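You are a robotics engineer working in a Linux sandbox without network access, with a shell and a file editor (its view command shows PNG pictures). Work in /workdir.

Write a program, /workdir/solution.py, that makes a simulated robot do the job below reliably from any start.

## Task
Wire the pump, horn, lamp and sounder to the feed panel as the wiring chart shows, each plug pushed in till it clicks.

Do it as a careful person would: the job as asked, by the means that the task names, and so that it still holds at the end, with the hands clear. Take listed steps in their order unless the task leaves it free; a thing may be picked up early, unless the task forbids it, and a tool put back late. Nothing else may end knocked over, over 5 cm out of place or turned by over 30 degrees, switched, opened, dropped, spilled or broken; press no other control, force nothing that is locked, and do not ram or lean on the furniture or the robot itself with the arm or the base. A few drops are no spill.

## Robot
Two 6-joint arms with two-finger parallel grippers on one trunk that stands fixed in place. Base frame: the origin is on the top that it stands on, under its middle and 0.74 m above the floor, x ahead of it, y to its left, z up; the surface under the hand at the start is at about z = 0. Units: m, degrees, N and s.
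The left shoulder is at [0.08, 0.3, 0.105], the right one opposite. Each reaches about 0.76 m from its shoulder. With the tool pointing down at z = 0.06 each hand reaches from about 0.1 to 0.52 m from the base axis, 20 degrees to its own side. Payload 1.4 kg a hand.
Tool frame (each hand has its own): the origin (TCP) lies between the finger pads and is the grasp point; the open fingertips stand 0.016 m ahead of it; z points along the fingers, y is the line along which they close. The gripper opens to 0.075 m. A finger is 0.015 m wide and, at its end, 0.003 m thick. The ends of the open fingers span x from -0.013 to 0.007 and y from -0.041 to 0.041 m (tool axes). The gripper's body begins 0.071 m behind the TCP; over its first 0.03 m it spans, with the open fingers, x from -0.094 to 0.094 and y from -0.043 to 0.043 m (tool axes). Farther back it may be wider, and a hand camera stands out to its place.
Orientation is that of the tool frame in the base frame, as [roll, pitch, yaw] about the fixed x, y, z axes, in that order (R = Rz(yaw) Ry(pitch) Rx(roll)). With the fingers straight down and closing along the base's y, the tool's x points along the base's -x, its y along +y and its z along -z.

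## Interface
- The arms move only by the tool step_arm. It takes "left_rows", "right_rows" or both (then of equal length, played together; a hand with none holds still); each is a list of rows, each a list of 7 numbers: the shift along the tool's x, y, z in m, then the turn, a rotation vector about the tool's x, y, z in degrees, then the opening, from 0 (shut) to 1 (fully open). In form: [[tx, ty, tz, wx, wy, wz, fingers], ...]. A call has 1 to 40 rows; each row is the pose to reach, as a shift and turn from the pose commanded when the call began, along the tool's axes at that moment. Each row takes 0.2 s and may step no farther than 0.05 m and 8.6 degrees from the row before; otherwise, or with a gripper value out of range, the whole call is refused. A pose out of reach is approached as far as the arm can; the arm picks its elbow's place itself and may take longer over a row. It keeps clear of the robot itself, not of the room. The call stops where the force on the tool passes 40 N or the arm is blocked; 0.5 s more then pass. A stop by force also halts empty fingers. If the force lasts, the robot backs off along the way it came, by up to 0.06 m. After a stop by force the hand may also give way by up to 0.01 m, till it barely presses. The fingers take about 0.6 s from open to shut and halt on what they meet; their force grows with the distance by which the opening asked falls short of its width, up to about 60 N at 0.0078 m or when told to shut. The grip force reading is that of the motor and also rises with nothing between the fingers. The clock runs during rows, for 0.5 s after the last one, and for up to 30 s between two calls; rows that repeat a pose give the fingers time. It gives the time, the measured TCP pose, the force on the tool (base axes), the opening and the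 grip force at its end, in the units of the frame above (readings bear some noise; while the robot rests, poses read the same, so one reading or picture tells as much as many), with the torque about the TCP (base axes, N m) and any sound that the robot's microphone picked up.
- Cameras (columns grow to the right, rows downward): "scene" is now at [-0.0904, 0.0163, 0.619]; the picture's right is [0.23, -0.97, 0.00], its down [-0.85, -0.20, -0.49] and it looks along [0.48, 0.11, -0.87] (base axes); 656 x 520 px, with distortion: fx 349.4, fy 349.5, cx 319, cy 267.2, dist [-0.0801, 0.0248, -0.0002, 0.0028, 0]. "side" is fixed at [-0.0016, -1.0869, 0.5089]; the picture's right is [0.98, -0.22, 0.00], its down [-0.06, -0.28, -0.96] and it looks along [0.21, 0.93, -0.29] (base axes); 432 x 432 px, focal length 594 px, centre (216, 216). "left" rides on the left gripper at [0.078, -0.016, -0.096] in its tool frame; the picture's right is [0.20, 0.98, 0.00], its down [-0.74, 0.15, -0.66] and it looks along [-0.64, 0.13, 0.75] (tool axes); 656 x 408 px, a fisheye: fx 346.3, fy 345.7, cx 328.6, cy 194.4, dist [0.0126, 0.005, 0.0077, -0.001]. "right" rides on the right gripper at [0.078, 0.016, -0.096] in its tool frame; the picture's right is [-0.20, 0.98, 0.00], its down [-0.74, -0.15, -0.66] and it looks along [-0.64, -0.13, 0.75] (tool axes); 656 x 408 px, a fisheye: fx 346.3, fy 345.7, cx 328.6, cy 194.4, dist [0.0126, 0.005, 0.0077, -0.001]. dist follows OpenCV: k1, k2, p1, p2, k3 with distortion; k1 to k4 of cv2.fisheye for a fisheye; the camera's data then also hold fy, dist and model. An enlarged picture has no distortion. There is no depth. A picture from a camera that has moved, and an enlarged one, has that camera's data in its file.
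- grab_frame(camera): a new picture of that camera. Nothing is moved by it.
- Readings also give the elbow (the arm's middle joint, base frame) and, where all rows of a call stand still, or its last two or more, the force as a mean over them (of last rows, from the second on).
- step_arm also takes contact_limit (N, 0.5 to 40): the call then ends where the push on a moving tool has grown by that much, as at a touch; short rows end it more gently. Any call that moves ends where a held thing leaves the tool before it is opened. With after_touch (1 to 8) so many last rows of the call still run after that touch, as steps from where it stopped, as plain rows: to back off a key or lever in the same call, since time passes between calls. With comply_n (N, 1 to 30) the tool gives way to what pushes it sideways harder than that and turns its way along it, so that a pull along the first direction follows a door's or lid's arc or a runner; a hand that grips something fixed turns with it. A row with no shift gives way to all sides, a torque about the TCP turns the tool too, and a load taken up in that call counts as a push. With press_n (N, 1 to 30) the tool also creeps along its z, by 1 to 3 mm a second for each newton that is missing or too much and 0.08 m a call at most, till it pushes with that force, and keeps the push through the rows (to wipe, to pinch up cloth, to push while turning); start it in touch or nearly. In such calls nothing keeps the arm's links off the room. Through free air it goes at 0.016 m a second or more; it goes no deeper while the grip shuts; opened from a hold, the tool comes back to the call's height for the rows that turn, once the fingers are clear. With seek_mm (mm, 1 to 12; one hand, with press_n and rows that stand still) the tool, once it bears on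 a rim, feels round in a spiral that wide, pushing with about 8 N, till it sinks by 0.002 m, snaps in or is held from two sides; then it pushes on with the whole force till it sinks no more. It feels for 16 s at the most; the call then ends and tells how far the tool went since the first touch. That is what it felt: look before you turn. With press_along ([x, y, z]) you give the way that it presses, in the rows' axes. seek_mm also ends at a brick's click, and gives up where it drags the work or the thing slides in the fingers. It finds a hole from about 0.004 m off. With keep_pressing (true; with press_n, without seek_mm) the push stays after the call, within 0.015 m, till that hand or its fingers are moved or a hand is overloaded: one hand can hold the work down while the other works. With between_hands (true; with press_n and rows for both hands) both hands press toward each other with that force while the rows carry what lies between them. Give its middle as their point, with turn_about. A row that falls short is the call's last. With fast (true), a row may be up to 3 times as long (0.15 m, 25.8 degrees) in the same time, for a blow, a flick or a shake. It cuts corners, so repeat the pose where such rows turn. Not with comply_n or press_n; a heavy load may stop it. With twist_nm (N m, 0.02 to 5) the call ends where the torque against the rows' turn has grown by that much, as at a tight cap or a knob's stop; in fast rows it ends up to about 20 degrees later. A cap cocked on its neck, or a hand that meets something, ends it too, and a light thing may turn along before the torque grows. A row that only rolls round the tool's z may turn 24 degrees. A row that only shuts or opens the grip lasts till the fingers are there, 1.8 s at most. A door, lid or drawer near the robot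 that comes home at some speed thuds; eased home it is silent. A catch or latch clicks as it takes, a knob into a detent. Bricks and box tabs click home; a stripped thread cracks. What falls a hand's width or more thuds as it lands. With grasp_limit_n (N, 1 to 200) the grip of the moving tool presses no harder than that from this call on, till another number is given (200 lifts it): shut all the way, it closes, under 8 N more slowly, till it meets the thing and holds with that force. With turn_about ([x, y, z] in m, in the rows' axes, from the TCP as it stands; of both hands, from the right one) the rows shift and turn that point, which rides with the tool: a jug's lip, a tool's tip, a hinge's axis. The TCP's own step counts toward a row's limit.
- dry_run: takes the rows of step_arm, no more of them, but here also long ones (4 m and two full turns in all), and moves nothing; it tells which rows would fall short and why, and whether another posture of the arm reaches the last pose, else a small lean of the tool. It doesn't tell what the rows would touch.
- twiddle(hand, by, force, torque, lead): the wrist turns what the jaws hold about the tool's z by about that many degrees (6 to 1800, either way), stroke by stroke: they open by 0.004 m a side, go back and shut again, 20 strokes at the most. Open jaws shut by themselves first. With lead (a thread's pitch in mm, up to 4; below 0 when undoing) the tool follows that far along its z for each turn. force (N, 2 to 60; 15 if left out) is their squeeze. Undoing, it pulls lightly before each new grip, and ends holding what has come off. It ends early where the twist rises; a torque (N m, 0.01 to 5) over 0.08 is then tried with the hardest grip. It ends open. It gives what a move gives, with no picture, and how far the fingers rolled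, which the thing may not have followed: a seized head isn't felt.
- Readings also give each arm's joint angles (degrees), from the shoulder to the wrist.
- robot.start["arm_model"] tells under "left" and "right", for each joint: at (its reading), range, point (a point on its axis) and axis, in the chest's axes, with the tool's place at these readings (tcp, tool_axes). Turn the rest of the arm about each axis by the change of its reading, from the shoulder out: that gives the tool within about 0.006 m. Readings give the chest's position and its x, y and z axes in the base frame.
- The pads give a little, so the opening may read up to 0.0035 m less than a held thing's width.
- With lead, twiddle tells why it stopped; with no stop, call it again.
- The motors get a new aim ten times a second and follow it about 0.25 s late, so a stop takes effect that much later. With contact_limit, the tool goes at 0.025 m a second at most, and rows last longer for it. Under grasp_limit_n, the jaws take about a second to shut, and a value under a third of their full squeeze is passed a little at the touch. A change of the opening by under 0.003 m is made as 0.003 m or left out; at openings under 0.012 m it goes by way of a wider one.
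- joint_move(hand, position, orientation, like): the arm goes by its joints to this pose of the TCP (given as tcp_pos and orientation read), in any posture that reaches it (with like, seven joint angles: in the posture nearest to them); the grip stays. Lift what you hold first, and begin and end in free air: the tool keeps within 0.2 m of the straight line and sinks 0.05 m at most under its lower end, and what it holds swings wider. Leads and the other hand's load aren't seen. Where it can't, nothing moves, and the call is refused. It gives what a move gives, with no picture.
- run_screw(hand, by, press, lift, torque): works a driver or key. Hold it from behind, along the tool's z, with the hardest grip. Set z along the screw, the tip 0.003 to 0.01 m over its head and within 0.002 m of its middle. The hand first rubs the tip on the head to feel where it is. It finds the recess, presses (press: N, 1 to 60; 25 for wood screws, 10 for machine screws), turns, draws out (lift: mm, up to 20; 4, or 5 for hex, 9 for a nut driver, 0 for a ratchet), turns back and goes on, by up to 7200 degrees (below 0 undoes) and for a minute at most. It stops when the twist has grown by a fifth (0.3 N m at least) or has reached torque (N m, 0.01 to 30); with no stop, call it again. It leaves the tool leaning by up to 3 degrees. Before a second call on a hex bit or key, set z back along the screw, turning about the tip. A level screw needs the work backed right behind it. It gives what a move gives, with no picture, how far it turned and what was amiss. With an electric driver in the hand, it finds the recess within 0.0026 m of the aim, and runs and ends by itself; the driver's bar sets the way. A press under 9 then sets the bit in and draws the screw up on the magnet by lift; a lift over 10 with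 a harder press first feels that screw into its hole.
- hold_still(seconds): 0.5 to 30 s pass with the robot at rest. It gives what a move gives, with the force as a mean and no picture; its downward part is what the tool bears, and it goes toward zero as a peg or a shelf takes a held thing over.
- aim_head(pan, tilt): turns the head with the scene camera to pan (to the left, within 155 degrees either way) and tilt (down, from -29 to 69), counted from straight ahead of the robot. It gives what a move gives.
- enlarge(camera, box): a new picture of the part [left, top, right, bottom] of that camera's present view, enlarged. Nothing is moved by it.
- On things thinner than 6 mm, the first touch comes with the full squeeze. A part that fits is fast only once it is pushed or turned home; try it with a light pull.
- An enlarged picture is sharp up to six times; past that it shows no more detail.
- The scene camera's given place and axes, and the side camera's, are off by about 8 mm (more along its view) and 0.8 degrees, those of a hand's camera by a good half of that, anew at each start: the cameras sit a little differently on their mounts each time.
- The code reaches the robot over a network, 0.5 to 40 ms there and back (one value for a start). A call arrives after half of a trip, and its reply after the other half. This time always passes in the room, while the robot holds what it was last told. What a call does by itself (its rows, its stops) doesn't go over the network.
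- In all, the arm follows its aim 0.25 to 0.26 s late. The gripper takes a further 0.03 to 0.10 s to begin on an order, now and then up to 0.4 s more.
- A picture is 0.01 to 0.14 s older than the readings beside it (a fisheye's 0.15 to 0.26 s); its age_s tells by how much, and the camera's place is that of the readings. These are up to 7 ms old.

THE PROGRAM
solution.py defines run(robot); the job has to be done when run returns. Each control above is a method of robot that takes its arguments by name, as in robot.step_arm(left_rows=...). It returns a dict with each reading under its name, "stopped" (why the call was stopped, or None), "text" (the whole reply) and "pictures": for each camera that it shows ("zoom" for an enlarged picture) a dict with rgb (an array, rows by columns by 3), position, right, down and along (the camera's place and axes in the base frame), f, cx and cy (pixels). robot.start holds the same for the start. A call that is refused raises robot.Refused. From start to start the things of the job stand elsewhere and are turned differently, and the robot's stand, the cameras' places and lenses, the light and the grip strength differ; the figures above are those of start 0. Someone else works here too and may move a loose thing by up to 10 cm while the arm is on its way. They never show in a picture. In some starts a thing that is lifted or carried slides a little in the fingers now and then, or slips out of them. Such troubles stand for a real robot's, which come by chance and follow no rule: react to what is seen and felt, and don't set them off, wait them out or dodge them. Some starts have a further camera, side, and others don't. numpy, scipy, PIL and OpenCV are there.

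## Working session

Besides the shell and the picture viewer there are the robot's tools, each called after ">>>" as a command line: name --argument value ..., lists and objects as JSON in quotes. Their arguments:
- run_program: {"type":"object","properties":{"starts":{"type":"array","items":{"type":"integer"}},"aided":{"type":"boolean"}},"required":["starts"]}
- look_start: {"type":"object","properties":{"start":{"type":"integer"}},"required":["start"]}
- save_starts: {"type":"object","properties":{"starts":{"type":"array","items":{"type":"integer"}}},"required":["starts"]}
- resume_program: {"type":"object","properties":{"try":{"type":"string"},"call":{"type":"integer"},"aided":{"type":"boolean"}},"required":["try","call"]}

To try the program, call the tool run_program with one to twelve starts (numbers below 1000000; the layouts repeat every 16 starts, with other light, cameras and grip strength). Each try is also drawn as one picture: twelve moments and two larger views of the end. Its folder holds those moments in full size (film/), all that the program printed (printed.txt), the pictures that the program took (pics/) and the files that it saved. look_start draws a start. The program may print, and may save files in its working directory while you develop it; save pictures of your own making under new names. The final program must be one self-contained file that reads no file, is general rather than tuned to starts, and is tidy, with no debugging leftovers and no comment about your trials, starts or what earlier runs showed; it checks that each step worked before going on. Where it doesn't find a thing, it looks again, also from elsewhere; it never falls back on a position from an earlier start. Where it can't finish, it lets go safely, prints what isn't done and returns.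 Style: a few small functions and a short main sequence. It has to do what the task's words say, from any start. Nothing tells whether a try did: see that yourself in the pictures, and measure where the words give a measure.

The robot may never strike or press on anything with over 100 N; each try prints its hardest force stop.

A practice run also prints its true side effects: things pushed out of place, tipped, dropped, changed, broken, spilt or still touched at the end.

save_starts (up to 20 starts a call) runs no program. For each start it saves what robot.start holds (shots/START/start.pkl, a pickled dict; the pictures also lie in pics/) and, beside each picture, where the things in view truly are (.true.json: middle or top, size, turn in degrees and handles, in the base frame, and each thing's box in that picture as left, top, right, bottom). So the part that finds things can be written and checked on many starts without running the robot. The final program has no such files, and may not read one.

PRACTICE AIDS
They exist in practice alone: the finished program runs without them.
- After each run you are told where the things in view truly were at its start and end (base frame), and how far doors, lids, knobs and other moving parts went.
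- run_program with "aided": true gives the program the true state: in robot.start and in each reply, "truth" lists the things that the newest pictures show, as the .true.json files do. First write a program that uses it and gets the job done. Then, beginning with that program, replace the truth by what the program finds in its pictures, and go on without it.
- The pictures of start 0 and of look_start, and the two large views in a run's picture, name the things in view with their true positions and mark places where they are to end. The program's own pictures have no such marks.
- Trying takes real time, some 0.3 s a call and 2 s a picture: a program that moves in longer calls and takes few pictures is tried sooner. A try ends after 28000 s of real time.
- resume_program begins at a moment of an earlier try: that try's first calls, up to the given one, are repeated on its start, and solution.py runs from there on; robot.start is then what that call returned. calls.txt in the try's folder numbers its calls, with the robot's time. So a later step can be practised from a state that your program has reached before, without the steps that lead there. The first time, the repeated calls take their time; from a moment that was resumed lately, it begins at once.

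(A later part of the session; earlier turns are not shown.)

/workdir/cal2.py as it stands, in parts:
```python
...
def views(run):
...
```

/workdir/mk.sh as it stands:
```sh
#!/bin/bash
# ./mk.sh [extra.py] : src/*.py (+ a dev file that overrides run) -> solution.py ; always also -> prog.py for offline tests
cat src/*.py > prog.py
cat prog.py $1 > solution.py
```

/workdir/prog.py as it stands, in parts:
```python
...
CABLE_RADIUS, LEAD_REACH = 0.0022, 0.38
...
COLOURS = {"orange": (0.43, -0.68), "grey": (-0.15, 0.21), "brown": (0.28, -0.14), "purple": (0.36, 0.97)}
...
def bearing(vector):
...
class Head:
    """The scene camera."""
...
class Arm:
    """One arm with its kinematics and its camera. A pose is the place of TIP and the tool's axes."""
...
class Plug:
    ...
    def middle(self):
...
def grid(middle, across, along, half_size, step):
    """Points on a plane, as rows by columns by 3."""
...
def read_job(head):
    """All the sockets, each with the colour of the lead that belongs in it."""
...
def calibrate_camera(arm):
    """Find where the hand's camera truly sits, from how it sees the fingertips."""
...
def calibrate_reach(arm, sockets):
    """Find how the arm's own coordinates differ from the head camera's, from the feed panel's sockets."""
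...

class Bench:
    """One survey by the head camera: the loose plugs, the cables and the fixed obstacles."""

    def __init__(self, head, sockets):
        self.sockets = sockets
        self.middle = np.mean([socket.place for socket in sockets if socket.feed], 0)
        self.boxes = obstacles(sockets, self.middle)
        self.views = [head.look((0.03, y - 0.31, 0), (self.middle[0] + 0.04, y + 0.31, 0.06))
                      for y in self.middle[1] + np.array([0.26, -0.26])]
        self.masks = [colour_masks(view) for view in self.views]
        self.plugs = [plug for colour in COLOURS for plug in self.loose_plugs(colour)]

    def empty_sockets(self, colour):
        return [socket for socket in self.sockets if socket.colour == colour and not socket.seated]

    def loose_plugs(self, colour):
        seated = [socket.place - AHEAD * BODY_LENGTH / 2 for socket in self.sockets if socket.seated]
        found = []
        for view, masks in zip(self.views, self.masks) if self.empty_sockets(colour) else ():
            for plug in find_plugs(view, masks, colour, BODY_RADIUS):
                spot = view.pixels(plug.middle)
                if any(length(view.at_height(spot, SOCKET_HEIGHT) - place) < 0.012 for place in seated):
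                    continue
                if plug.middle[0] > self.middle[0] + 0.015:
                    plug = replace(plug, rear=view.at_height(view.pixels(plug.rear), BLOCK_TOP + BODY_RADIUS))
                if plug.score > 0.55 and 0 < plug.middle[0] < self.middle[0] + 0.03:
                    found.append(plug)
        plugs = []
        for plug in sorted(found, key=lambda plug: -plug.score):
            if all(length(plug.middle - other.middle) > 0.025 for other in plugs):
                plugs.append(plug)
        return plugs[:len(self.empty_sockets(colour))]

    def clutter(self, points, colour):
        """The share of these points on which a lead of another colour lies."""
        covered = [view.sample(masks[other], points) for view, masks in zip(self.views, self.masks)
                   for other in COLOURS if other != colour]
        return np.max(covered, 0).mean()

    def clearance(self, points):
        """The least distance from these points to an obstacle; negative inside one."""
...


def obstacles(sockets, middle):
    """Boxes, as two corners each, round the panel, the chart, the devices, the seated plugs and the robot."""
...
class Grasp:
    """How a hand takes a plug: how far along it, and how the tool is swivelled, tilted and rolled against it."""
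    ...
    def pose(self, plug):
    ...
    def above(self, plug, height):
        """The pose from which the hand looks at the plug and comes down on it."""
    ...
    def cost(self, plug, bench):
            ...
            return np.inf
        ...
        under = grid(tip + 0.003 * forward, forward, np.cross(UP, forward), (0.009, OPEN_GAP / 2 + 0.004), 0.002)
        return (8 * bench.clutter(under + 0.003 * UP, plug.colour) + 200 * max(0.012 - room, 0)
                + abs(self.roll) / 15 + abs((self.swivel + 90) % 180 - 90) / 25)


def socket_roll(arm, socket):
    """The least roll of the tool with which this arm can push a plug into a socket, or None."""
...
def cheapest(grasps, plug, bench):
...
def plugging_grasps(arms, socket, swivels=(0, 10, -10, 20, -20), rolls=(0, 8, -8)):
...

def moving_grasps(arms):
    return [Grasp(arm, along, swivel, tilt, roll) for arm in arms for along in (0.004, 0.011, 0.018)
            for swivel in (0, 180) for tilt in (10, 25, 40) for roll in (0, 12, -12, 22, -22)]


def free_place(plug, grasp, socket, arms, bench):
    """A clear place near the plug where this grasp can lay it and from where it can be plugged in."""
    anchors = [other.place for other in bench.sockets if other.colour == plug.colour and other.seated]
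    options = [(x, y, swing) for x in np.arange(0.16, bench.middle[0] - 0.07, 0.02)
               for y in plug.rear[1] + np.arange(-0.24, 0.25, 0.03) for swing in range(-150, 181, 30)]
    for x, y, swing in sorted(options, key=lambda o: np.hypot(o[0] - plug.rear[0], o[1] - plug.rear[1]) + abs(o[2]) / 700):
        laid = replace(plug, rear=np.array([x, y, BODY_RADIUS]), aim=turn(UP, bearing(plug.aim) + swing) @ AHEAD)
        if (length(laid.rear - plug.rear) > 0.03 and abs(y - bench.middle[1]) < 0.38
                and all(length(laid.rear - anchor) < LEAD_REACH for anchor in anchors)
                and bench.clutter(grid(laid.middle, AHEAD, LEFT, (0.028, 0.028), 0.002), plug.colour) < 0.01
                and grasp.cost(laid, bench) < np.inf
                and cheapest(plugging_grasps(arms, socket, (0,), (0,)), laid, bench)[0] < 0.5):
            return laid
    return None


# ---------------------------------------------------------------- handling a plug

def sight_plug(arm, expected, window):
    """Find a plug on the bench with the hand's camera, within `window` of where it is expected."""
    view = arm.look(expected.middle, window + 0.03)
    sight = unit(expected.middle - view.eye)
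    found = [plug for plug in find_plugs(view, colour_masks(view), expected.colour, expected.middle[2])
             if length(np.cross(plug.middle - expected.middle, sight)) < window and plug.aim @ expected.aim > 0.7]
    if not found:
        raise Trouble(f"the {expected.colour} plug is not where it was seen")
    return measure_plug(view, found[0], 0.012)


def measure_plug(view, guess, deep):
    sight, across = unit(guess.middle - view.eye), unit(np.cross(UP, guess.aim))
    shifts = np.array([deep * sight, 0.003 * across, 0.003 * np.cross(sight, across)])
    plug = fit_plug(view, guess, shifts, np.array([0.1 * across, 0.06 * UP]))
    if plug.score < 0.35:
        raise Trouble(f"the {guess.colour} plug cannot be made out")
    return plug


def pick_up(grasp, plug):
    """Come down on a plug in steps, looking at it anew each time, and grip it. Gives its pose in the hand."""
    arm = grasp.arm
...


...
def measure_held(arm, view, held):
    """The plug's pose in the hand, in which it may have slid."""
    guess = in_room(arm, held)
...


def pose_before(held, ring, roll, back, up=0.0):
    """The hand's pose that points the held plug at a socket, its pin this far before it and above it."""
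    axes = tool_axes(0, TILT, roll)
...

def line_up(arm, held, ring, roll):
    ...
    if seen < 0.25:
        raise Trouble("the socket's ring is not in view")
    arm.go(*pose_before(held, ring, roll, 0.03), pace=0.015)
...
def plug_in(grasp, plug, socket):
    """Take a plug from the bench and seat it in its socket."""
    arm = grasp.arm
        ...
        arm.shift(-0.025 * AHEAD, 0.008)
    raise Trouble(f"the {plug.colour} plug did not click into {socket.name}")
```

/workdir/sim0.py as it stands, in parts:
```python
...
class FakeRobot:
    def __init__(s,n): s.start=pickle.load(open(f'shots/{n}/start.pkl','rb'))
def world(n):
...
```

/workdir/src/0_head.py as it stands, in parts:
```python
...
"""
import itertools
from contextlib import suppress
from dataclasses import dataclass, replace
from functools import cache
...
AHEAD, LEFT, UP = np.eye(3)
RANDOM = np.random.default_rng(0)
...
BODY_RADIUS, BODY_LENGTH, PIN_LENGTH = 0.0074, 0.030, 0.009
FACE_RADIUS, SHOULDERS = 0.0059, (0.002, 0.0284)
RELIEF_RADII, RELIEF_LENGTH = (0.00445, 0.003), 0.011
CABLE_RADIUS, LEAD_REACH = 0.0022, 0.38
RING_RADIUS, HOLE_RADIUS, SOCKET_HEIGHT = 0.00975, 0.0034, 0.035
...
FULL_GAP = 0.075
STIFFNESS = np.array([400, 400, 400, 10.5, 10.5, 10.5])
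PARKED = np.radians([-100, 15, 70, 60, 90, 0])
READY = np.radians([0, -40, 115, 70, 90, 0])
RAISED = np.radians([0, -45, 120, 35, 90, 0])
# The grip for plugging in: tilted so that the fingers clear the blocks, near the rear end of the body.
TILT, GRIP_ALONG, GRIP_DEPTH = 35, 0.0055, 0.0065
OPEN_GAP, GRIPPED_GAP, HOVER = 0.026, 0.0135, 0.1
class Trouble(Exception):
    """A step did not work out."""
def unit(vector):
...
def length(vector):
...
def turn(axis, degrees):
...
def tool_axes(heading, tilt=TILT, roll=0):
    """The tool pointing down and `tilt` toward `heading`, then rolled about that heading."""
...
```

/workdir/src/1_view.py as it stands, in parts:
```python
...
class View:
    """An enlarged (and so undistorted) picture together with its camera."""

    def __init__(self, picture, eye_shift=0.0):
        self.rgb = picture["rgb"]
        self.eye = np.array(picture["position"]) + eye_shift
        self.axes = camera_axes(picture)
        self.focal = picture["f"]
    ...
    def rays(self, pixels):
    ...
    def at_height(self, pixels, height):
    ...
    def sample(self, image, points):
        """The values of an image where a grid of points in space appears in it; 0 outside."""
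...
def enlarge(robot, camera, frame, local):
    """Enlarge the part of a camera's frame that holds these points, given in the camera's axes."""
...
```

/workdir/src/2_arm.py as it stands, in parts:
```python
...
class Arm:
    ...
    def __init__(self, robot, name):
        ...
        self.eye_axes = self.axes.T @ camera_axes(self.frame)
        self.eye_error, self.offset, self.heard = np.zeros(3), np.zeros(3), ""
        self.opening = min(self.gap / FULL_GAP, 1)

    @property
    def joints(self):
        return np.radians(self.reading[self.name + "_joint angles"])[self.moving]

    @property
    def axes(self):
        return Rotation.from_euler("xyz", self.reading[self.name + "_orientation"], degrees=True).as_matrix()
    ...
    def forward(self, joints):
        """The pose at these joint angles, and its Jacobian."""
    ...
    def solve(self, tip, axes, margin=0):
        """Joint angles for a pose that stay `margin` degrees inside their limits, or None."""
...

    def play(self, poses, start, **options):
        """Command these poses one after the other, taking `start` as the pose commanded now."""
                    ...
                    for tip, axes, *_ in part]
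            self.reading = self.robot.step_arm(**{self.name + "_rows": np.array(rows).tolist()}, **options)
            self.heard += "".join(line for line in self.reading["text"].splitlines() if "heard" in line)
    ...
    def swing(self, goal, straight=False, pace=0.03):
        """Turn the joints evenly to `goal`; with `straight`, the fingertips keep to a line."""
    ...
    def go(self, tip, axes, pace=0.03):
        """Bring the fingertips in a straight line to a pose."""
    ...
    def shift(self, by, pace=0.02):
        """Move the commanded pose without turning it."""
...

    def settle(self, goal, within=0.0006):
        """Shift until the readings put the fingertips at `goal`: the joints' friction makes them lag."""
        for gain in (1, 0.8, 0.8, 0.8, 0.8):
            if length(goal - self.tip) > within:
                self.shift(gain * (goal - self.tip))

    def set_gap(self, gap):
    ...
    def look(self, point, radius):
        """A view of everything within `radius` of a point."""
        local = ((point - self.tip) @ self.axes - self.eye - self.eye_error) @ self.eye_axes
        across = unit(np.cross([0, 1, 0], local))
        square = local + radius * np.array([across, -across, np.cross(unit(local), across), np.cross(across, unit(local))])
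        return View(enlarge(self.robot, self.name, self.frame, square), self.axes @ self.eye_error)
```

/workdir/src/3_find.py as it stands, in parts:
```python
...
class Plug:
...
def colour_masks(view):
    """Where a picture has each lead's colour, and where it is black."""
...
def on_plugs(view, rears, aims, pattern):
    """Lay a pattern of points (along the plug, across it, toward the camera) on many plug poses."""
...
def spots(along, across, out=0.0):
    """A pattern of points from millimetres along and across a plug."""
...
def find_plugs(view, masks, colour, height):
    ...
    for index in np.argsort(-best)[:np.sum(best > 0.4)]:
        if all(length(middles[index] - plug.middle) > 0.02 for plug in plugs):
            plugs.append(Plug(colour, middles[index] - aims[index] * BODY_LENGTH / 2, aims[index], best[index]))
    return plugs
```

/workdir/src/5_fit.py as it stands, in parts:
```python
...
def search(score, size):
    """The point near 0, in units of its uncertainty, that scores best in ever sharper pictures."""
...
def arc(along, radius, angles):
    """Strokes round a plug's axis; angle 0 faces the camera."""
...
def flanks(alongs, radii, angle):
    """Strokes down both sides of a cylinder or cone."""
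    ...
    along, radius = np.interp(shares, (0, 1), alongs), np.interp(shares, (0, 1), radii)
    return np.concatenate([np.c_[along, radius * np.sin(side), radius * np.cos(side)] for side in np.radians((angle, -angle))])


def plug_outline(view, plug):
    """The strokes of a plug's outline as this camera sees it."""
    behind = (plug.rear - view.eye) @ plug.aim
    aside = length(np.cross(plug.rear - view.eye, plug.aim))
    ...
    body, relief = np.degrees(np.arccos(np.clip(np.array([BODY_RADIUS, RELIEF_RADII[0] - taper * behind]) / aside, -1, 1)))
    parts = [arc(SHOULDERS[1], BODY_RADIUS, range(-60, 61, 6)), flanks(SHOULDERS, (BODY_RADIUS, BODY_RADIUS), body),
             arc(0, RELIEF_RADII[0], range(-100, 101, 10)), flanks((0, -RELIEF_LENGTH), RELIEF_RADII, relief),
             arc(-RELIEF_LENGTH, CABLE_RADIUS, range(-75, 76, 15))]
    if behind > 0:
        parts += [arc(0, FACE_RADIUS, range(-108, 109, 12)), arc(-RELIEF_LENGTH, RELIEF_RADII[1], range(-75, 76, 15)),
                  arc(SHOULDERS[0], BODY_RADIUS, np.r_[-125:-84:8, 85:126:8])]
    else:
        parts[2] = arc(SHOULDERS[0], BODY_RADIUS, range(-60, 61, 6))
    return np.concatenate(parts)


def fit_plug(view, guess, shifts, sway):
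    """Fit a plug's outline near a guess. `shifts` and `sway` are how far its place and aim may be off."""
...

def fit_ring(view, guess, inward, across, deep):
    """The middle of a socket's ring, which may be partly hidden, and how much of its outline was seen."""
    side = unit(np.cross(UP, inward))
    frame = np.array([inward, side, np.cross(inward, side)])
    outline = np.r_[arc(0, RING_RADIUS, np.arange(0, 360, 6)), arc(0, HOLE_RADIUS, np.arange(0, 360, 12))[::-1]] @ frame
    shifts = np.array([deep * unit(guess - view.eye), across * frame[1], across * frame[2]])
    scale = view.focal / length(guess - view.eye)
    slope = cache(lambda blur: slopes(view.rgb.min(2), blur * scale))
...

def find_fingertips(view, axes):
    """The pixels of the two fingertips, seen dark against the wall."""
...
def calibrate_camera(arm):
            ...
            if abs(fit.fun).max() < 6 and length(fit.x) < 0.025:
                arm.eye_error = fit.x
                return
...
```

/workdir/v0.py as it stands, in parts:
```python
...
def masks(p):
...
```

```bash
cd /workdir && cp -r src src_v1 && python - <<'E'
import re
def sub(path,a,b):
    s=open(path).read(); assert s.count(a)==1,(path,a,s.count(a)); open(path,'w').write(s.replace(a,b))
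sub('src/0_head.py','TILT, GRIP_ALONG, GRIP_DEPTH = 35, 0.0055, 0.0065','TILT, GRIP_ALONG, GRIP_DEPTH = 35, 0.0055, 0.0045')
sub('src/0_head.py','import itertools\n','import itertools\nfrom collections import Counter\n')
sub('src/1_view.py','''    def __init__(self, picture, eye_shift=0.0):
        self.rgb = picture["rgb"]
        self.eye = np.array(picture["position"]) + eye_shift
''','''    def __init__(self, picture):
        self.rgb = picture["rgb"]
        self.eye = np.array(picture["position"])
''')
sub('src/2_arm.py','''        self.eye_error, self.offset, self.heard = np.zeros(3), np.zeros(3), ""
''','''        self.offset, self.skew, self.heard = np.zeros(3), np.eye(3), ""
''')
sub('src/2_arm.py','''    @property
    def tip(self):''','''    @property
    def true_axes(self):
        return self.skew @ self.axes

    @property
    def tip(self):''')
sub('src/2_arm.py','''    def play(self, poses, start, **options):''','''    def play(self, poses, start):''')
sub('src/2_arm.py',''').tolist()}, **options)''',''').tolist()})''')
sub('src/2_arm.py','''    def settle(self, goal, within=0.0006):
        """Shift until the readings put the fingertips at `goal`: the joints' friction makes them lag."""
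        for gain in (1, 0.8, 0.8, 0.8, 0.8):
            if length(goal - self.tip) > within:
                self.shift(gain * (goal - self.tip))
''','''    def settle(self, goal):
        """Shift until the readings put the fingertips at `goal`: the joints' friction makes them lag."""
        for gain in (1, 0.8, 0.8):
            if length(goal - self.tip) > 0.0012:
                self.shift(gain * (goal - self.tip))

    def lower(self, most):
        """Go down by `most`, or until the hand rests lightly on something and so lags behind."""
        for height in self.tip[2] - np.arange(0.0025, most + 0.001, 0.0025):
            self.shift(-0.0025 * UP)
            if self.tip[2] > height + 0.003:
                return
''')
sub('src/2_arm.py','''        local = ((point - self.tip) @ self.axes - self.eye - self.eye_error) @ self.eye_axes
''','''        local = ((point - self.tip) @ self.true_axes - self.eye) @ self.eye_axes
''')
sub('src/2_arm.py','''        return View(enlarge(self.robot, self.name, self.frame, square), self.axes @ self.eye_error)
''','''        view = View(enlarge(self.robot, self.name, self.frame, square))
        view.eye, view.axes = self.tip + self.true_axes @ self.eye, self.skew @ view.axes
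        return view
''')
sub('src/5_fit.py','arm.eye_error = fit.x','arm.eye += fit.x')
sub('src/5_fit.py','''    """The strokes of a plug's outline as this camera sees it."""''','''    """The strokes of a plug's outline as a camera behind it sees it."""''')
sub('src/5_fit.py','''    parts = [arc(SHOULDERS[1], BODY_RADIUS, range(-60, 61, 6)), flanks(SHOULDERS, (BODY_RADIUS, BODY_RADIUS), body),
             arc(0, RELIEF_RADII[0], range(-100, 101, 10)), flanks((0, -RELIEF_LENGTH), RELIEF_RADII, relief),
             arc(-RELIEF_LENGTH, CABLE_RADIUS, range(-75, 76, 15))]
    if behind > 0:
        parts += [arc(0, FACE_RADIUS, range(-108, 109, 12)), arc(-RELIEF_LENGTH, RELIEF_RADII[1], range(-75, 76, 15)),
                  arc(SHOULDERS[0], BODY_RADIUS, np.r_[-125:-84:8, 85:126:8])]
    else:
        parts[2] = arc(SHOULDERS[0], BODY_RADIUS, range(-60, 61, 6))
    return np.concatenate(parts)
''','''    return np.concatenate([
        arc(SHOULDERS[1], BODY_RADIUS, range(-60, 61, 6)), flanks(SHOULDERS, (BODY_RADIUS, BODY_RADIUS), body),
        arc(SHOULDERS[0], BODY_RADIUS, np.r_[-125:-84:8, 85:126:8]), arc(0, FACE_RADIUS, range(-108, 109, 12)),
        arc(0, RELIEF_RADII[0], range(-100, 101, 10)), flanks((0, -RELIEF_LENGTH), RELIEF_RADII, relief),
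        arc(-RELIEF_LENGTH, RELIEF_RADII[1], range(-75, 76, 15)), arc(-RELIEF_LENGTH, CABLE_RADIUS, range(-75, 76, 15))])
''')
sub('src/5_fit.py','''def fit_ring(view, guess, inward, across, deep):
    """The middle of a socket's ring, which may be partly hidden, and how much of its outline was seen."""
    side = unit(np.cross(UP, inward))
    frame = np.array([inward, side, np.cross(inward, side)])
    outline = np.r_[arc(0, RING_RADIUS, np.arange(0, 360, 6)), arc(0, HOLE_RADIUS, np.arange(0, 360, 12))[::-1]] @ frame
    shifts = np.array([deep * unit(guess - view.eye), across * frame[1], across * frame[2]])
''','''def fit_ring(view, guess, across, deep):
    """The middle of a socket's ring, which may be partly hidden, and how much of its outline was seen."""
    outline = np.r_[arc(0, RING_RADIUS, np.arange(0, 360, 6)), arc(0, HOLE_RADIUS, np.arange(0, 360, 12))[::-1]]
    shifts = np.array([deep * unit(guess - view.eye), across * LEFT, across * UP])
''')
sub('src/5_fit.py','''def find_fingertips(view, axes):''','''def find_skew(view):
    """The small turn of a camera that makes the edges of the panel and the blocks level or upright."""
    ends = cv2.createLineSegmentDetector().detect(cv2.cvtColor(view.rgb, cv2.COLOR_RGB2GRAY))[0].reshape(-1, 2, 2)
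    ends = ends[length(ends[:, 0] - ends[:, 1]) > 20]
    weights = np.minimum(length(ends[:, 0] - ends[:, 1]), 120)
    normals = unit(np.cross(view.rays(ends[:, 0]), view.rays(ends[:, 1])))

    def score(trials, blur):
        askew = abs(Rotation.from_rotvec(0.04 * trials).as_matrix()[:, 1:] @ normals.T).min(1)
        return 2 * np.exp(-(askew / (20 * blur)) ** 2) @ weights / weights.sum()

    return Rotation.from_rotvec(0.04 * search(score, 3)[0]).as_matrix()


def find_fingertips(view, axes):''')
sub('src/3_find.py','''        if all(length(middles[index] - plug.middle) > 0.02 for plug in plugs):
            plugs.append(Plug(colour, middles[index] - aims[index] * BODY_LENGTH / 2, aims[index], best[index]))
    return plugs
''','''        if all(length(middles[index] - plug.middle) > 0.02 for plug in plugs):
            plugs.append(Plug(colour, middles[index] - aims[index] * BODY_LENGTH / 2, aims[index], best[index]))
    return plugs


def find_cable(view, masks, colour):
    """Short stretches of a lead's cable, each given like a plug whose rear end lies there."""
    places = view.at_height(np.argwhere(masks[colour][::2, ::2])[:, ::-1] * 2, CABLE_RADIUS)
    places = places[RANDOM.permutation(len(places))[:5000]]
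    if not len(places):
        return []
    aims, scores = np.array([turn(UP, heading) @ AHEAD for heading in range(0, 180, 6)]), []
    for aim in aims:
        on, off = (view.sample(masks[colour], on_plugs(view, places, np.tile(aim, (len(places), 1)), pattern)).mean(1)
                   for pattern in (spots(range(-15, 16, 3), (-1, 0, 1)), spots(range(-15, 16, 3), (-6, 6))))
        scores.append(on - 2 * off)
    best, aims, stretches = np.max(scores, 0), aims[np.argmax(scores, 0)], []
    for index in np.argsort(-best)[:np.sum(best > 0.6)]:
        if all(length(places[index] - stretch.rear) > 0.015 for stretch in stretches):
            stretches.append(Plug(colour, places[index], aims[index], best[index]))
    return stretches
''')
E
cat > src/7_act.py <<'E'
# ---------------------------------------------------------------- handling the leads

def hover(grasp, target):
    """Bring the open hand over something that the head camera saw. Gives it in the arm's coordinates."""
    arm = grasp.arm
    target = replace(target, rear=target.rear + arm.offset)
    arm.opening, arm.skew = OPEN_GAP / FULL_GAP, np.eye(3)
    arm.swing(READY)
    arm.go(*grasp.above(target, HOVER))
    return target


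def sight(arm, expected, finder, window):
    """Find with the hand's camera what is expected within `window` of a place."""
    view = arm.look(expected.middle, window + 0.03)
    found = [thing for thing in finder(view, colour_masks(view), expected.colour, expected.rear[2])
             if length(np.cross(thing.rear - expected.rear, unit(expected.rear - view.eye))) < window]
    if not found:
        raise Trouble(f"the {expected.colour} lead is not where it was seen")
    return view, found


def measure_plug(view, guess, deep):
    ray, across = unit(guess.middle - view.eye), unit(np.cross(UP, guess.aim))
    shifts = np.array([deep * ray, 0.003 * across, 0.003 * np.cross(ray, across)])
    plug = fit_plug(view, guess, shifts, np.array([0.1 * across, 0.06 * UP]))
    if plug.score < 0.5:
        raise Trouble(f"the {guess.colour} plug cannot be made out")
    return plug


def in_hand(arm, plug):
    return replace(plug, rear=(plug.rear - arm.tip) @ arm.true_axes, aim=plug.aim @ arm.true_axes)


def in_room(arm, held):
    return replace(held, rear=arm.tip + arm.true_axes @ held.rear, aim=arm.true_axes @ held.aim)


def check_grip(arm, gap, colour):
    if abs(arm.gap - gap) > 0.0022:
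        raise Trouble(f"the fingers do not hold the {colour} lead as they should")


def pick_up(grasp, plug):
    """Come down on a plug in steps, looking at it anew each time, and grip it. Gives its pose in the hand."""
    arm, expected = grasp.arm, hover(grasp, plug)
    view, found = sight(arm, expected, find_plugs, 0.035)
    if found[0].aim @ expected.aim < 0.8:
        raise Trouble(f"the {plug.colour} plug has turned")
    plug = measure_plug(view, found[0], 0.012)
    arm.go(*grasp.above(plug, 0.04))
    plug = measure_plug(arm.look(plug.middle, 0.035), plug, 0.006)
    arm.settle(grasp.above(plug, 0.018)[0])
    plug = measure_plug(arm.look(plug.middle, 0.03), plug, 0.004)
    arm.settle(grasp.pose(plug)[0] + 0.007 * UP)
    arm.lower(0.01)
    plug = measure_plug(arm.look(plug.middle, 0.03), plug, 0.004)
    if length(arm.tip - grasp.pose(plug)[0]) > 0.007:
        raise Trouble(f"the fingers did not get round the {plug.colour} plug")
    held = in_hand(arm, plug)
    arm.set_gap(0)
    check_grip(arm, GRIPPED_GAP, plug.colour)
    arm.shift(0.05 * UP + 0.01 * np.cross(arm.axes[:, 1], AHEAD)[2] * 0 * UP, 0.012)
    return replace(held, rear=held.rear * (1, 0, 1), aim=unit(held.aim * (1, 0, 1)))


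def lay_down(arm, tip, axes):
    """Lay what the hand holds on the bench, with the fingertips at about `tip`, and let go."""
    arm.go(tip + 0.025 * UP, axes, 0.015)
    arm.shift(-0.015 * UP, 0.008)
    arm.lower(0.018)
    arm.set_gap(OPEN_GAP)


def move_plug(grasp, plug, laid):
    """Lay a plug where it can be gripped better."""
    pick_up(grasp, plug)
    tip, axes = grasp.pose(laid)
    lay_down(grasp.arm, tip + grasp.arm.offset, axes)


def pull_cable(grasp, stretch, laid):
    """Draw a plug that cannot be gripped or seen into the open by its cable."""
    arm, expected = grasp.arm, hover(grasp, stretch)
    for height, window in ((0.035, 0.035), (0.015, 0.02)):
        found = [other for other in sight(arm, expected, find_cable, window)[1] if abs(other.aim @ expected.aim) > 0.8]
        nearest = min(found, key=lambda other: length(other.rear - expected.rear), default=expected)
        expected = replace(expected, rear=nearest.rear + nearest.aim * ((expected.rear - nearest.rear) @ nearest.aim))
        arm.go(*grasp.above(expected, height))
    arm.settle(expected.rear + 0.008 * UP)
    arm.lower(0.02)
    arm.set_gap(0)
    check_grip(arm, 2 * CABLE_RADIUS - 0.001, stretch.colour)
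    arm.shift(0.015 * UP, 0.008)
    tip, axes = grasp.pose(laid)
    lay_down(arm, tip + arm.offset + 0.005 * UP, axes)


def measure_held(arm, view, held):
    """The plug's pose in the hand, in which it may have slid."""
    check_grip(arm, GRIPPED_GAP, held.colour)
    guess, across = in_room(arm, held), arm.true_axes[:, 1]
    upward = np.cross(guess.aim, across)
    shifts = np.array([0.004 * guess.aim, 0.0007 * across, 0.002 * upward])
    plug = fit_plug(view, guess, shifts, np.array([0.015 * across, 0.06 * upward]))
    if plug.score < 0.35 or not -0.003 < (arm.tip - plug.rear) @ plug.aim < 0.013:
        raise Trouble(f"the {held.colour} plug has slid in the fingers")
    return in_hand(arm, plug)


def measure_ring(view, guess, across, deep, least):
    ring, seen = fit_ring(view, guess, across, deep)
    if seen < least:
        raise Trouble("the socket's ring is not in view")
    return ring


def pose_before(arm, held, ring, roll, back, up=0.0):
    """The hand's pose that points the held plug at a socket, its pin this far before it and above it."""
    axes = tool_axes(0, TILT, roll)
    axes = Rotation.align_vectors([AHEAD], [axes @ held.aim])[0].as_matrix() @ axes
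    return ring - back * AHEAD + up * UP - axes @ held.point, arm.skew.T @ axes


def creep(arm, held, ring, backs):
    """Move the pin along the socket's axis in steps, steering back onto that axis with each."""
    for back in backs:
        arm.shift((ring - back * AHEAD - in_room(arm, held).point) * (1, 0.7, 0.7))


def line_up(arm, held, ring, roll):
    """Bring the pin before the hole, by looking at the plug and the socket's ring together."""
    arm.go(*pose_before(arm, held, ring, roll, 0.035, 0.04), pace=0.02)
    correction = find_skew(arm.look(ring, 0.15))
    arm.skew, ring = correction @ arm.skew, ring
    view = arm.look((ring + arm.tip) / 2, 0.04)
    held, ring = measure_held(arm, view, held), measure_ring(view, ring, 0.008, 0.008, 0.25)
    arm.go(*pose_before(arm, held, ring, roll, 0.036), pace=0.015)
    for backs, across, least in (((0.031, 0.027, 0.023), 0.003, 0.2), ((0.019, 0.015), 0.0015, 0.1)):
        creep(arm, held, ring, backs)
        view = arm.look(in_room(arm, held).middle, 0.028)
        held, ring = measure_held(arm, view, held), measure_ring(view, ring, across, 0.003, least)
    return held, ring


def push_home(arm, held, ring):
    """Put the pin in the hole and push ever harder, at last with a wiggle. Tells whether it clicked.

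    The wrist is soft, so each joint is commanded ahead by what the push will bend it back.
    """
    creep(arm, held, ring, (0.011, 0.007, 0.004, 0.001, -0.002))
    mouth, axes, aim = ring - arm.true_axes @ held.point, arm.axes, arm.joints
    arm.heard = ""
    for step in range(33):
        wiggle = max(step - 8, 0) / 5000 * turn(AHEAD, 45 * step) @ UP
        straight = arm.solve(mouth + ((arm.tip - mouth) @ AHEAD + 0.0007) * AHEAD + wiggle, axes)
        if straight is None or "snap" in arm.heard:
            break
        leaning = straight + arm.forward(straight)[2][:3].T @ (min(2 + 2 * step, 17) * AHEAD) / STIFFNESS
        try:
            arm.play([arm.forward((aim + leaning) / 2)] + [arm.forward(leaning)] * 2, arm.forward(aim))
        except Trouble:
            return "snap" in arm.heard
        aim = leaning
    arm.play([arm.forward(aim + share * (arm.joints - aim)) for share in np.linspace(0, 1, 8)], arm.forward(aim))
    return "snap" in arm.heard


def plug_in(grasp, plug, socket):
    """Take a plug from the bench and seat it in its socket."""
    arm = grasp.arm
    held = pick_up(grasp, plug)
    ring, roll = socket.place + arm.offset, socket_roll(arm, socket)
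    for _ in range(3):
        held, ring = line_up(arm, held, ring, roll)
        if push_home(arm, held, ring):
            socket.seated = True
            arm.set_gap(OPEN_GAP)
            return
        arm.shift(-0.025 * AHEAD, 0.008)
    raise Trouble(f"the {plug.colour} plug did not click into {socket.name}")


def withdraw(arm, face):
    """Lay down what the hand may still hold, and park the arm."""
    if arm.opening == 0 and arm.gap > 0.002:
        arm.shift(min(face - 0.11 - arm.tip[0], 0) * AHEAD, 0.01)
        lay_down(arm, arm.tip * (1, 1, 0) + (arm.offset[2] + 0.003) * UP, arm.axes)
    arm.set_gap(OPEN_GAP)
    arm.shift(max(0.11 - arm.tip[2], 0.01) * unit(0.6 * UP - arm.axes[:, 2]))
    arm.swing(READY, straight=True)
    arm.swing(PARKED)


E
sed -i 's/    arm.shift(0.05 \* UP + 0.01 \* np.cross(arm.axes\[:, 1\], AHEAD)\[2\] \* 0 \* UP, 0.012)/    arm.shift(0.05 * unit(0.6 * UP - arm.axes[:, 2]), 0.012)/; s/    arm.skew, ring = correction @ arm.skew, ring//; s/    correction = find_skew(arm.look(ring, 0.15))/    arm.skew = find_skew(arm.look(ring, 0.15)) @ arm.skew/' src/7_act.py
python - <<'E'
s=open('/workdir/src/7_act.py').read().replace("@ arm.skew\n\n    view","@ arm.skew\n    view"); open('/workdir/src/7_act.py','w').write(s)
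s=open('/workdir/src/3_find.py').read().replace("def find_cable(view, masks, colour):","def find_cable(view, masks, colour, height):").replace("* 2, CABLE_RADIUS)","* 2, height)"); open('/workdir/src/3_find.py','w').write(s)
E
grep -n "offset\|eye" runs/015_start3/dev.txt | head -3; sed -n 2,3p runs/015_start3/dev.txt; sed -n 2,3p runs/015_start15/dev.txt; python - <<'E'
from sim0 import *
b,arms=world(0)
for J in (READY,PARKED,RAISED): print([ (a.forward(J*np.array([1,1,1,1,1,1]))[0]).round(3) for a in arms])
E
```

```text
left [-2.9 -1.8  7.5] [-4.9 -2.2  2.4]
right [ 3.5 -5.4 -1.7] [ 2.5 10.3  6.5]
left [-6.9  2.2  8.8] [-18.  -21.2   8.8]
right [-1.5 -3.7  1.5] [ -9.9 -16.7  -7.9]
[array([0.237, 0.3  , 0.189]), array([ 0.237, -0.3  ,  0.189])]
[array([-0.015,  0.726,  0.202]), array([-0.015, -0.726,  0.202])]
[array([0.338, 0.3  , 0.277]), array([ 0.338, -0.3  ,  0.277])]
```

```bash
cd /workdir && python - <<'E'
def sub(path,a,b):
    s=open(path).read(); assert s.count(a)==1,(path,a,s.count(a)); open(path,'w').write(s.replace(a,b))
s=open('src/6_plan.py').read()
a=s.index('class Bench:'); b=s.index('    def empty_sockets')
s=s[:a]+'''class Bench:
    """One survey: the loose plugs, the cables and the fixed obstacles."""

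    def __init__(self, head, arms, sockets):
        self.sockets, self.views = sockets, []
        self.middle = np.mean([socket.place for socket in sockets if socket.feed], 0)
        for y in self.middle[1] + np.array([0.26, -0.26]):
            self.add(head.look((0.03, y - 0.31, 0), (self.middle[0] + 0.04, y + 0.31, 0.06)))
        for socket in sockets:
            socket.seated = socket.seated and self.shows_plug(socket)
        self.boxes = obstacles(sockets, self.middle)
        self.plugs = {colour: self.loose_plugs(colour) for colour in COLOURS}
        if any(len(self.plugs[colour]) < len(self.empty_sockets(colour)) for colour in COLOURS):
            self.look_again(arms)

    def add(self, view):
        self.views.append((view, colour_masks(view)))

    def look_again(self, arms):
        """Look for the missing plugs with the hands' cameras, to both sides of each arm."""
        for arm in arms:
            arm.skew = np.eye(3)
            arm.swing(READY)
            for roll in (-90, 90):
                arm.swing(READY + np.radians([0, 0, 0, 0, 0, roll]))
                view = arm.look((arm.tip - 0.1 * arm.axes[:, 0]) * (1, 1, 0), 0.18)
                view.eye -= arm.offset
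                with suppress(Trouble):
                    self.add(view)
            arm.swing(READY)
            arm.swing(PARKED)
        for colour in COLOURS:
            if len(self.plugs[colour]) < len(self.empty_sockets(colour)):
                self.plugs[colour] = self.loose_plugs(colour)

    def shows_plug(self, socket):
        body = grid(socket.place - AHEAD * BODY_LENGTH / 2, AHEAD, LEFT, (0.01, 0.005), 0.001)
        return max(view.sample(masks[socket.colour], body).mean() for view, masks in self.views) > 0.2

'''+s[b:]
s=s.replace("for view, masks in zip(self.views, self.masks) if self.empty_sockets(colour) else ():","for view, masks in self.views if self.empty_sockets(colour) else ():")
s=s.replace("for view, masks in zip(self.views, self.masks)\n                   for other in COLOURS if other != colour]","for view, masks in self.views[:2] for other in COLOURS if other != colour]")
s=s.replace("length(plug.middle - other.middle) > 0.025 for other in plugs","length(plug.middle - other.middle) > 0.04 for other in plugs")
s=s.replace("""        return (8 * bench.clutter(under + 0.003 * UP, plug.colour) + 200 * max(0.012 - room, 0)
                + abs(self.roll) / 15 + abs((self.swivel + 90) % 180 - 90) / 25)""","""        return (15 * bench.clutter(under + 0.003 * UP, plug.colour) + 200 * max(0.012 - room, 0)
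                + abs(self.roll) / 15 + abs((self.swivel + 90) % 180 - 90) / 15 + abs(self.tilt - 30) / 100
                + 4 * max(length(tip - self.arm.pivots[0]) - 0.4, 0))""")
a=s.index('def moving_grasps')
s=s[:a]+'''def moving_grasps(arms):
    return [Grasp(arm, along, 0, tilt, roll) for arm in arms for along in (0.011, 0.018, 0.004)
            for tilt in (10, 25, 40) for roll in (0, 12, -12, 22, -22)]


def cable_grasps(arms):
    return [Grasp(arm, 0, swivel, 20, 0) for arm in arms for swivel in (0, 180)]


def free_place(plug, grasp, socket, arms, bench):
    """A clear place near the plug where this grasp can lay it and from where it can be plugged in."""
    options = [(x, y, swing) for x in np.arange(0.16, bench.middle[0] - 0.07, 0.02)
               for y in plug.rear[1] + np.arange(-0.24, 0.25, 0.03) for swing in range(-140, 141, 20)]
    direct = plugging_grasps(arms, socket, (0,), (0,))
    for x, y, swing in sorted(options, key=lambda o: np.hypot(o[0] - plug.rear[0], o[1] - plug.rear[1]) + abs(o[2]) / 700):
        laid = replace(plug, rear=np.array([x, y, BODY_RADIUS]), aim=turn(UP, bearing(plug.aim) + swing) @ AHEAD)
        sprung = replace(laid, aim=turn(UP, -swing / 3) @ laid.aim)
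        if (length(laid.rear - plug.rear) > 0.03 and abs(y - bench.middle[1]) < 0.38
                and all(length(laid.rear - anchor) < LEAD_REACH for anchor in bench.anchors(plug.colour))
                and bench.clutter(grid(laid.middle, AHEAD, LEFT, (0.028, 0.028), 0.002), plug.colour) < 0.01
                and grasp.cost(laid, bench) < np.inf
                and all(cheapest(direct, pose, bench)[0] < 0.8 for pose in (laid, sprung))):
            return laid
    return None


def plan_plugging(bench, arms, socket, plug):
    cost, grasp = cheapest(plugging_grasps(arms, socket), plug, bench)
    return cost, plug_in, grasp, plug, socket


def plan_moving(bench, arms, socket, plug):
    cost, grasp = cheapest(moving_grasps(arms), plug, bench)
    laid = free_place(plug, grasp, socket, arms, bench) if cost < np.inf else None
    return cost if laid else np.inf, move_plug, grasp, plug, laid


def plan_pulling(bench, arms, socket, plug):
    """Take the cable near its awkward or hidden plug, and draw it away from there and into the open."""
    stretches = [stretch for view, masks in bench.views[:2] for stretch in find_cable(view, masks, socket.colour, CABLE_RADIUS)]
    anchors = bench.anchors(socket.colour)
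    other_end = (anchors + [other.rear for other in bench.plugs[socket.colour]] + [bench.middle])[0]
    spot = (plug or max(stretches, key=lambda stretch: length(stretch.rear - other_end), default=None))
    plans = [(np.inf,)]
    for stretch in stretches:
        distance, open_place = length(stretch.rear - spot.rear), np.array([bench.middle[0] - 0.15, bench.middle[1], 0])
        if 0.04 < distance < 0.25:
            pull = 0.1 * unit((unit(stretch.rear - spot.rear) + unit(open_place - stretch.rear)) * (1, 1, 0))
            laid = replace(stretch, rear=stretch.rear + pull)
            cost, grasp = cheapest(cable_grasps(arms), stretch, bench)
            slack = all(length(laid.rear - anchor) < length(stretch.rear - anchor) + 0.03 for anchor in anchors)
            if slack and grasp.cost(laid, bench) < np.inf:
                plans.append((cost + 5 * distance + 1 - stretch.score, pull_cable, grasp, stretch, laid))
    return min(plans, key=lambda plan: plan[0])


def choose_step(bench, arms, tries):
    """The easiest step to take next. Leads near the sockets go first, each with its device's end first."""
    best = (np.inf,)
    for planner, effort in ((plan_plugging, 0), (plan_moving, 1.5), (plan_pulling, 3)):
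        for colour, plugs in bench.plugs.items():
            empty = bench.empty_sockets(colour)
            if not empty or (len(plugs) < len(empty) and planner is not plan_pulling):
                continue
            plug = min(plugs, key=lambda plug: length(plug.middle - empty[-1].place)) if len(plugs) == len(empty) else None
            extra = effort + tries[colour, planner] + 8 * (bench.middle[0] - (plug.middle[0] if plug else 0))
            if extra < best[0]:
                cost, *step = planner(bench, arms, empty[-1], plug)
                if cost + extra < best[0]:
                    best = cost + extra, (colour, planner), *step
    if best[0] == np.inf:
        raise Trouble("no loose plug can be reached")
    tries[best[1]] += 1
    return best[2:]


'''
s=s.replace('''    def loose_plugs(self, colour):''','''    def anchors(self, colour):
        return [socket.place for socket in self.sockets if socket.colour == colour and socket.seated]

    def loose_plugs(self, colour):''')
open('src/6_plan.py','w').write(s)
E
cat > src/8_main.py <<'E'
# ---------------------------------------------------------------- the job

def get_ready(robot, head, arms):
    """Calibrate both arms and read the job. Gives the sockets."""
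    for arm in arms:
        arm.shift(0.01 * UP - 0.04 * AHEAD)
        calibrate_camera(arm)
        arm.swing(READY)
        arm.swing(PARKED)
    sockets = read_job(head)
    for arm in arms:
        arm.swing(READY)
        calibrate_reach(arm, sockets)
        arm.swing(READY)
        arm.swing(PARKED)
    return sockets


def wire_up(head, arms, sockets):
    """Survey the bench and take one step, again and again, until a survey shows every plug seated."""
    tries = Counter()
    for _ in range(40):
        bench = Bench(head, arms, sockets)
        if all(socket.seated for socket in sockets):
            return
        action, grasp, *targets = choose_step(bench, arms, tries)
        try:
            action(grasp, *targets)
        except Trouble as trouble:
            print(f"Starting afresh: {trouble}.")
        withdraw(grasp.arm, bench.middle[0])


def run(robot):
    head, arms, sockets = Head(robot), [Arm(robot, "left"), Arm(robot, "right")], []
    try:
        sockets = get_ready(robot, head, arms)
        wire_up(head, arms, sockets)
    except (Trouble, robot.Refused) as trouble:
        print(f"Giving up: {trouble}.")
    missing = [f"{socket.colour} plug in {socket.name}" for socket in sockets if not socket.seated]
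    print("Not done: " + (", ".join(missing) or "the whole job") if missing or not sockets else "All plugs are seated.")
E
cat > devlog.py <<'E'

# ================= dev logging (not part of the final program)
import pickle, traceback, time as _time
np.set_printoptions(precision=1,suppress=True,linewidth=200)
LOG=[]; LAST={'n':0}; OUT=open('dev.txt','w')
def note(*a): print(*a,file=OUT,flush=True)
def vd(v):
    d=dict(v.__dict__); d['rgb']=cv2.imencode('.png',d['rgb'])[1]; return d
def true_plug(col,near):
    T=[t for t in LAST.get('truth') or [] if t['name']==col+' plug']
    if not T: return None
    t=dict(min(T,key=lambda t:length(np.array(t['centre'])-near)))
    lead=[l for l in LAST['truth'] if l['name']==col+' lead']
    t['dir']=bearing(t['centre']-min(np.array(lead[0]['corners']),key=lambda c:length(c-t['centre']))) if lead else np.nan
    return t
class Spy:
    def __init__(s,r): s.r=r; s.start=r.start; s.Refused=r.Refused; s.n=0
    def __getattr__(s,k):
        def f(**kw):
            r=getattr(s.r,k)(**kw); s.n+=1; LAST['n']=s.n; LAST['truth']=r.get('truth',LAST.get('truth'))
            h=[l for l in r['text'].splitlines() if 'heard' in l]
            if h or r.get('stopped'): note('   #',s.n,h,r.get('stopped'))
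            if k=='step_arm': LOG.append(('step',s.n,kw,{a:b for a,b in r.items() if a not in('pictures','text')}))
            return r
        return f
_fp,_fr,_fs,_cs,_ph,_run,_gr,_sp=fit_plug,fit_ring,find_skew,choose_step,push_home,run,get_ready,Bench.shows_plug
def fit_plug(view,guess,shifts,sway):
    p=_fp(view,guess,shifts,sway); t=true_plug(guess.colour,p.middle)
    LOG.append(('plug',LAST['n'],vd(view),guess.__dict__,shifts,sway,p.__dict__,t))
    note('  fit',LAST['n'],guess.colour,'%.2f'%p.score,'moved',(p.rear-guess.rear)*1e3,'hd %.1f pitch %.1f'%(bearing(p.aim),np.degrees(np.arcsin(p.aim[2]))),
         *(('| est-true',(p.rear+0.014*p.aim-t['centre'])*1e3,'%.0f'%t['dir'],t['tilt']-90) if t else ()))
    return p
def fit_ring(view,guess,across,deep):
    c,v=_fr(view,guess,across,deep); LOG.append(('ring',LAST['n'],vd(view),guess,across,deep,c,v))
    note('  ring',LAST['n'],'%.2f'%v,'moved',(c-guess)*1e3,'at',c*1e3); return c,v
def find_skew(view):
    R=_fs(view); LOG.append(('skew',LAST['n'],vd(view),R)); note('  skew',LAST['n'],Rotation.from_matrix(R).as_rotvec(degrees=True)); return R
def choose_step(bench,arms,tries):
    LOG.append(('bench',LAST['n'],[vd(v) for v,m in bench.views],[dict(s.__dict__) for s in bench.sockets],[(a.eye.copy(),a.offset.copy()) for a in arms],{str(k):v for k,v in tries.items()})); save()
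    t=_time.time(); st=_cs(bench,arms,tries); g,p,q=st[1:]
    note('DO',LAST['n'],st[0].__name__,p.colour,g.arm.name,(g.along,g.swivel,g.tilt,g.roll),p.middle*1e3,'%.0f'%bearing(p.aim),'->',*((q.name,) if isinstance(q,Socket) else (q.middle*1e3,'%.0f'%bearing(q.aim))),'%.0fs'%(_time.time()-t)); return st
def push_home(arm,held,ring):
    n=LAST['n']; ok=_ph(arm,held,ring); LOG.append(('push',n,LAST['n'],ok,held.colour)); note('  PUSH',n,LAST['n']-n-6,ok); return ok
def get_ready(robot,head,arms):
    S=_gr(robot,head,arms); note([(s.colour[0],(s.place*1e3).round()) for s in S],[a.offset*1e3 for a in arms]); return S
def _shows(self,s):
    r=_sp(self,s)
    if not r: note('  NOT SHOWN',s.name,s.colour)
    return r
Bench.shows_plug=_shows
_print=print
def print(*a,**k):
    _print(*a,**k)
    if 'file' not in k: note('>>',LAST['n'],*a)
def save(): pickle.dump(LOG,open('log.pkl','wb'))
def run(robot):
    try: _run(Spy(robot))
    except Exception: traceback.print_exc()
    save()
E
./mk.sh devlog.py; python -m pyflakes prog.py 2>/dev/null; python -c "import prog"
```

```text
(no output)
```

>>> run_program --starts '[3,15]' --aided true

```text
start 3: the program ran to its end; ended at 156 s after 90 calls; force stops 0; side effects: none; picture: runs/017_start3/film.png
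truly, at the start (base frame, m): orange lead middle [0.29, -0.145, 0.004]; orange plug middle [0.25, 0.089, 0.007], turned 24.0 degrees; orange plug middle [0.261, -0.385, 0.007], turned 168.0 degrees; grey lead middle [0.188, -0.131, 0.003]; grey plug middle [0.219, 0.112, 0.008], turned -7.0 degrees; grey plug middle [0.157, -0.374, 0.008], turned 173.0 degrees; brown lead middle [0.36, 0.059, 0.003]; brown plug middle [0.358, 0.303, 0.008], turned 0.0 degrees; brown plug middle [0.362, -0.186, 0.008], turned -180.0 degrees; purple lead middle [0.244, -0.063, 0.004]; purple plug middle [0.229, 0.182, 0.007], turned 3.0 degrees; purple plug middle [0.264, -0.307, 0.007], turned -176.0 degrees; yellow fuse middle [0.41, -0.465, 0.022], turned -90.0 degrees; red fuse middle [0.41, -0.505, 0.022], turned -90.0 degrees; blue fuse middle [0.41, -0.545, 0.022], turned -90.0 degrees; fuse rack middle [0.41, -0.545, 0.011], turned 0.0 degrees
truly, at the end (base frame, m): orange lead middle [0.29, -0.146, 0.004]; orange plug middle [0.25, 0.089, 0.007], turned 24.0 degrees; orange plug middle [0.261, -0.385, 0.007], turned 168.0 degrees; grey lead middle [0.188, -0.131, 0.003]; grey plug middle [0.219, 0.112, 0.008], turned -7.0 degrees; grey plug middle [0.157, -0.374, 0.008], turned 173.0 degrees; brown lead middle [0.284, 0.106, 0.004]; brown plug middle [0.335, 0.313, 0.007], turned -52.0 degrees; brown plug middle [0.355, -0.121, 0.007], turned -162.0 degrees; purple lead middle [0.244, -0.063, 0.004]; purple plug middle [0.229, 0.182, 0.007], turned 3.0 degrees; purple plug middle [0.264, -0.307, 0.007], turned -176.0 degrees; green scrap tray middle [0.245, 0.54, 0.013], turned -90.0 degrees; white rocker switch middle [0.24, -0.615, 0.017], turned -98.0 degrees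; blue rocker switch middle [0.24, -0.557, 0.017], turned -94.0 degrees; new blue valve middle [0.055, 0.56, 0.013], turned -90.0 degrees
Starting afresh: the socket's ring is not in view.
Giving up: the left arm fell short of its aim.
Not done: orange plug in feed 1, orange plug in the device of row 1, grey plug in feed 2, grey plug in the device of row 2, brown plug in feed 3, brown plug in the device of row 3, purple plug in feed 4, purple plug in the device of row 4

start 15: the program ran to its end; ended at 2606 s after 1661 calls; force stops 1, the hardest at 56 N; side effects: grey lead b is still touched; picture: runs/017_start15/film.png
truly, at the start (base frame, m): orange lead middle [0.27, 0.074, 0.003]; orange plug middle [0.281, 0.319, 0.008], turned -2.0 degrees; orange plug middle [0.261, -0.17, 0.008], turned 178.0 degrees; grey lead middle [0.132, 0.011, 0.003]; grey plug middle [0.14, 0.256, 0.008], turned -2.0 degrees; grey plug middle [0.125, -0.233, 0.008], turned 178.0 degrees; brown lead middle [0.299, -0.146, 0.003]; brown plug middle [0.342, 0.095, 0.008], turned -10.0 degrees; brown plug middle [0.256, -0.387, 0.008], turned 170.0 degrees; purple lead middle [0.226, 0.026, 0.003]; purple plug middle [0.232, 0.271, 0.008], turned -1.0 degrees; purple plug middle [0.22, -0.218, 0.008], turned 178.0 degrees; yellow fuse middle [0.36, -0.465, 0.022], turned -90.0 degrees; red fuse middle [0.36, -0.505, 0.022], turned -90.0 degrees; blue fuse middle [0.36, -0.545, 0.022], turned -90.0 degrees; fuse rack middle [0.36, -0.545, 0.011], turned 0.0 degrees
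truly, at the end (base frame, m): orange lead middle [0.242, 0.069, 0.014]; orange plug middle [0.359, 0.159, 0.034], turned 93.0 degrees; orange plug middle [0.359, 0.041, 0.033], turned 86.0 degrees; grey lead middle [0.155, -0.07, 0.004]; grey plug middle [0.147, 0.164, 0.007], turned 2.0 degrees; grey plug middle [0.28, -0.208, 0.013], turned -46.0 degrees; brown lead middle [0.263, 0.114, 0.015]; brown plug middle [0.359, 0.28, 0.033], turned 108.0 degrees; brown plug middle [0.359, -0.054, 0.033], turned 84.0 degrees; purple lead middle [0.244, -0.213, 0.014]; purple plug middle [0.36, -0.102, 0.034], turned 90.0 degrees; purple plug middle [0.36, -0.34, 0.034], turned 88.0 degrees; deck wash pump middle [0.122, 0.73, 0.065], turned -90.0 degrees; new blue valve middle [0.005, 0.56, 0.013], turned -90.0 degrees; new red valve middle [0.075, 0.56, 0.013], turned -90.0 degrees; yellow fuse middle [0.36, -0.465, 0.022], turned -90.0 degrees
Starting afresh: the orange plug has slid in the fingers.
Starting afresh: the brown plug did not click into feed 3.
Starting afresh: the brown plug did not click into feed 3.
Starting afresh: the socket's ring is not in view.
Starting afresh: the purple lead is not where it was seen.
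Starting afresh: the orange plug did not click into feed 1.
Starting afresh: the fingers did not get round the grey plug.
Starting afresh: the right arm fell short of its aim.
Starting afresh: the fingers did not get round the grey plug.
Starting afresh: the grey plug has slid in the fingers.
Giving up: the right arm was stopped: stopped in row 2 (right hand): the force on the tool passed its limit at 56 N (the readings are from after the stop); the commanded pose is now the measured one.
Not done: grey plug in feed 2, grey plug in the device of row 2
```

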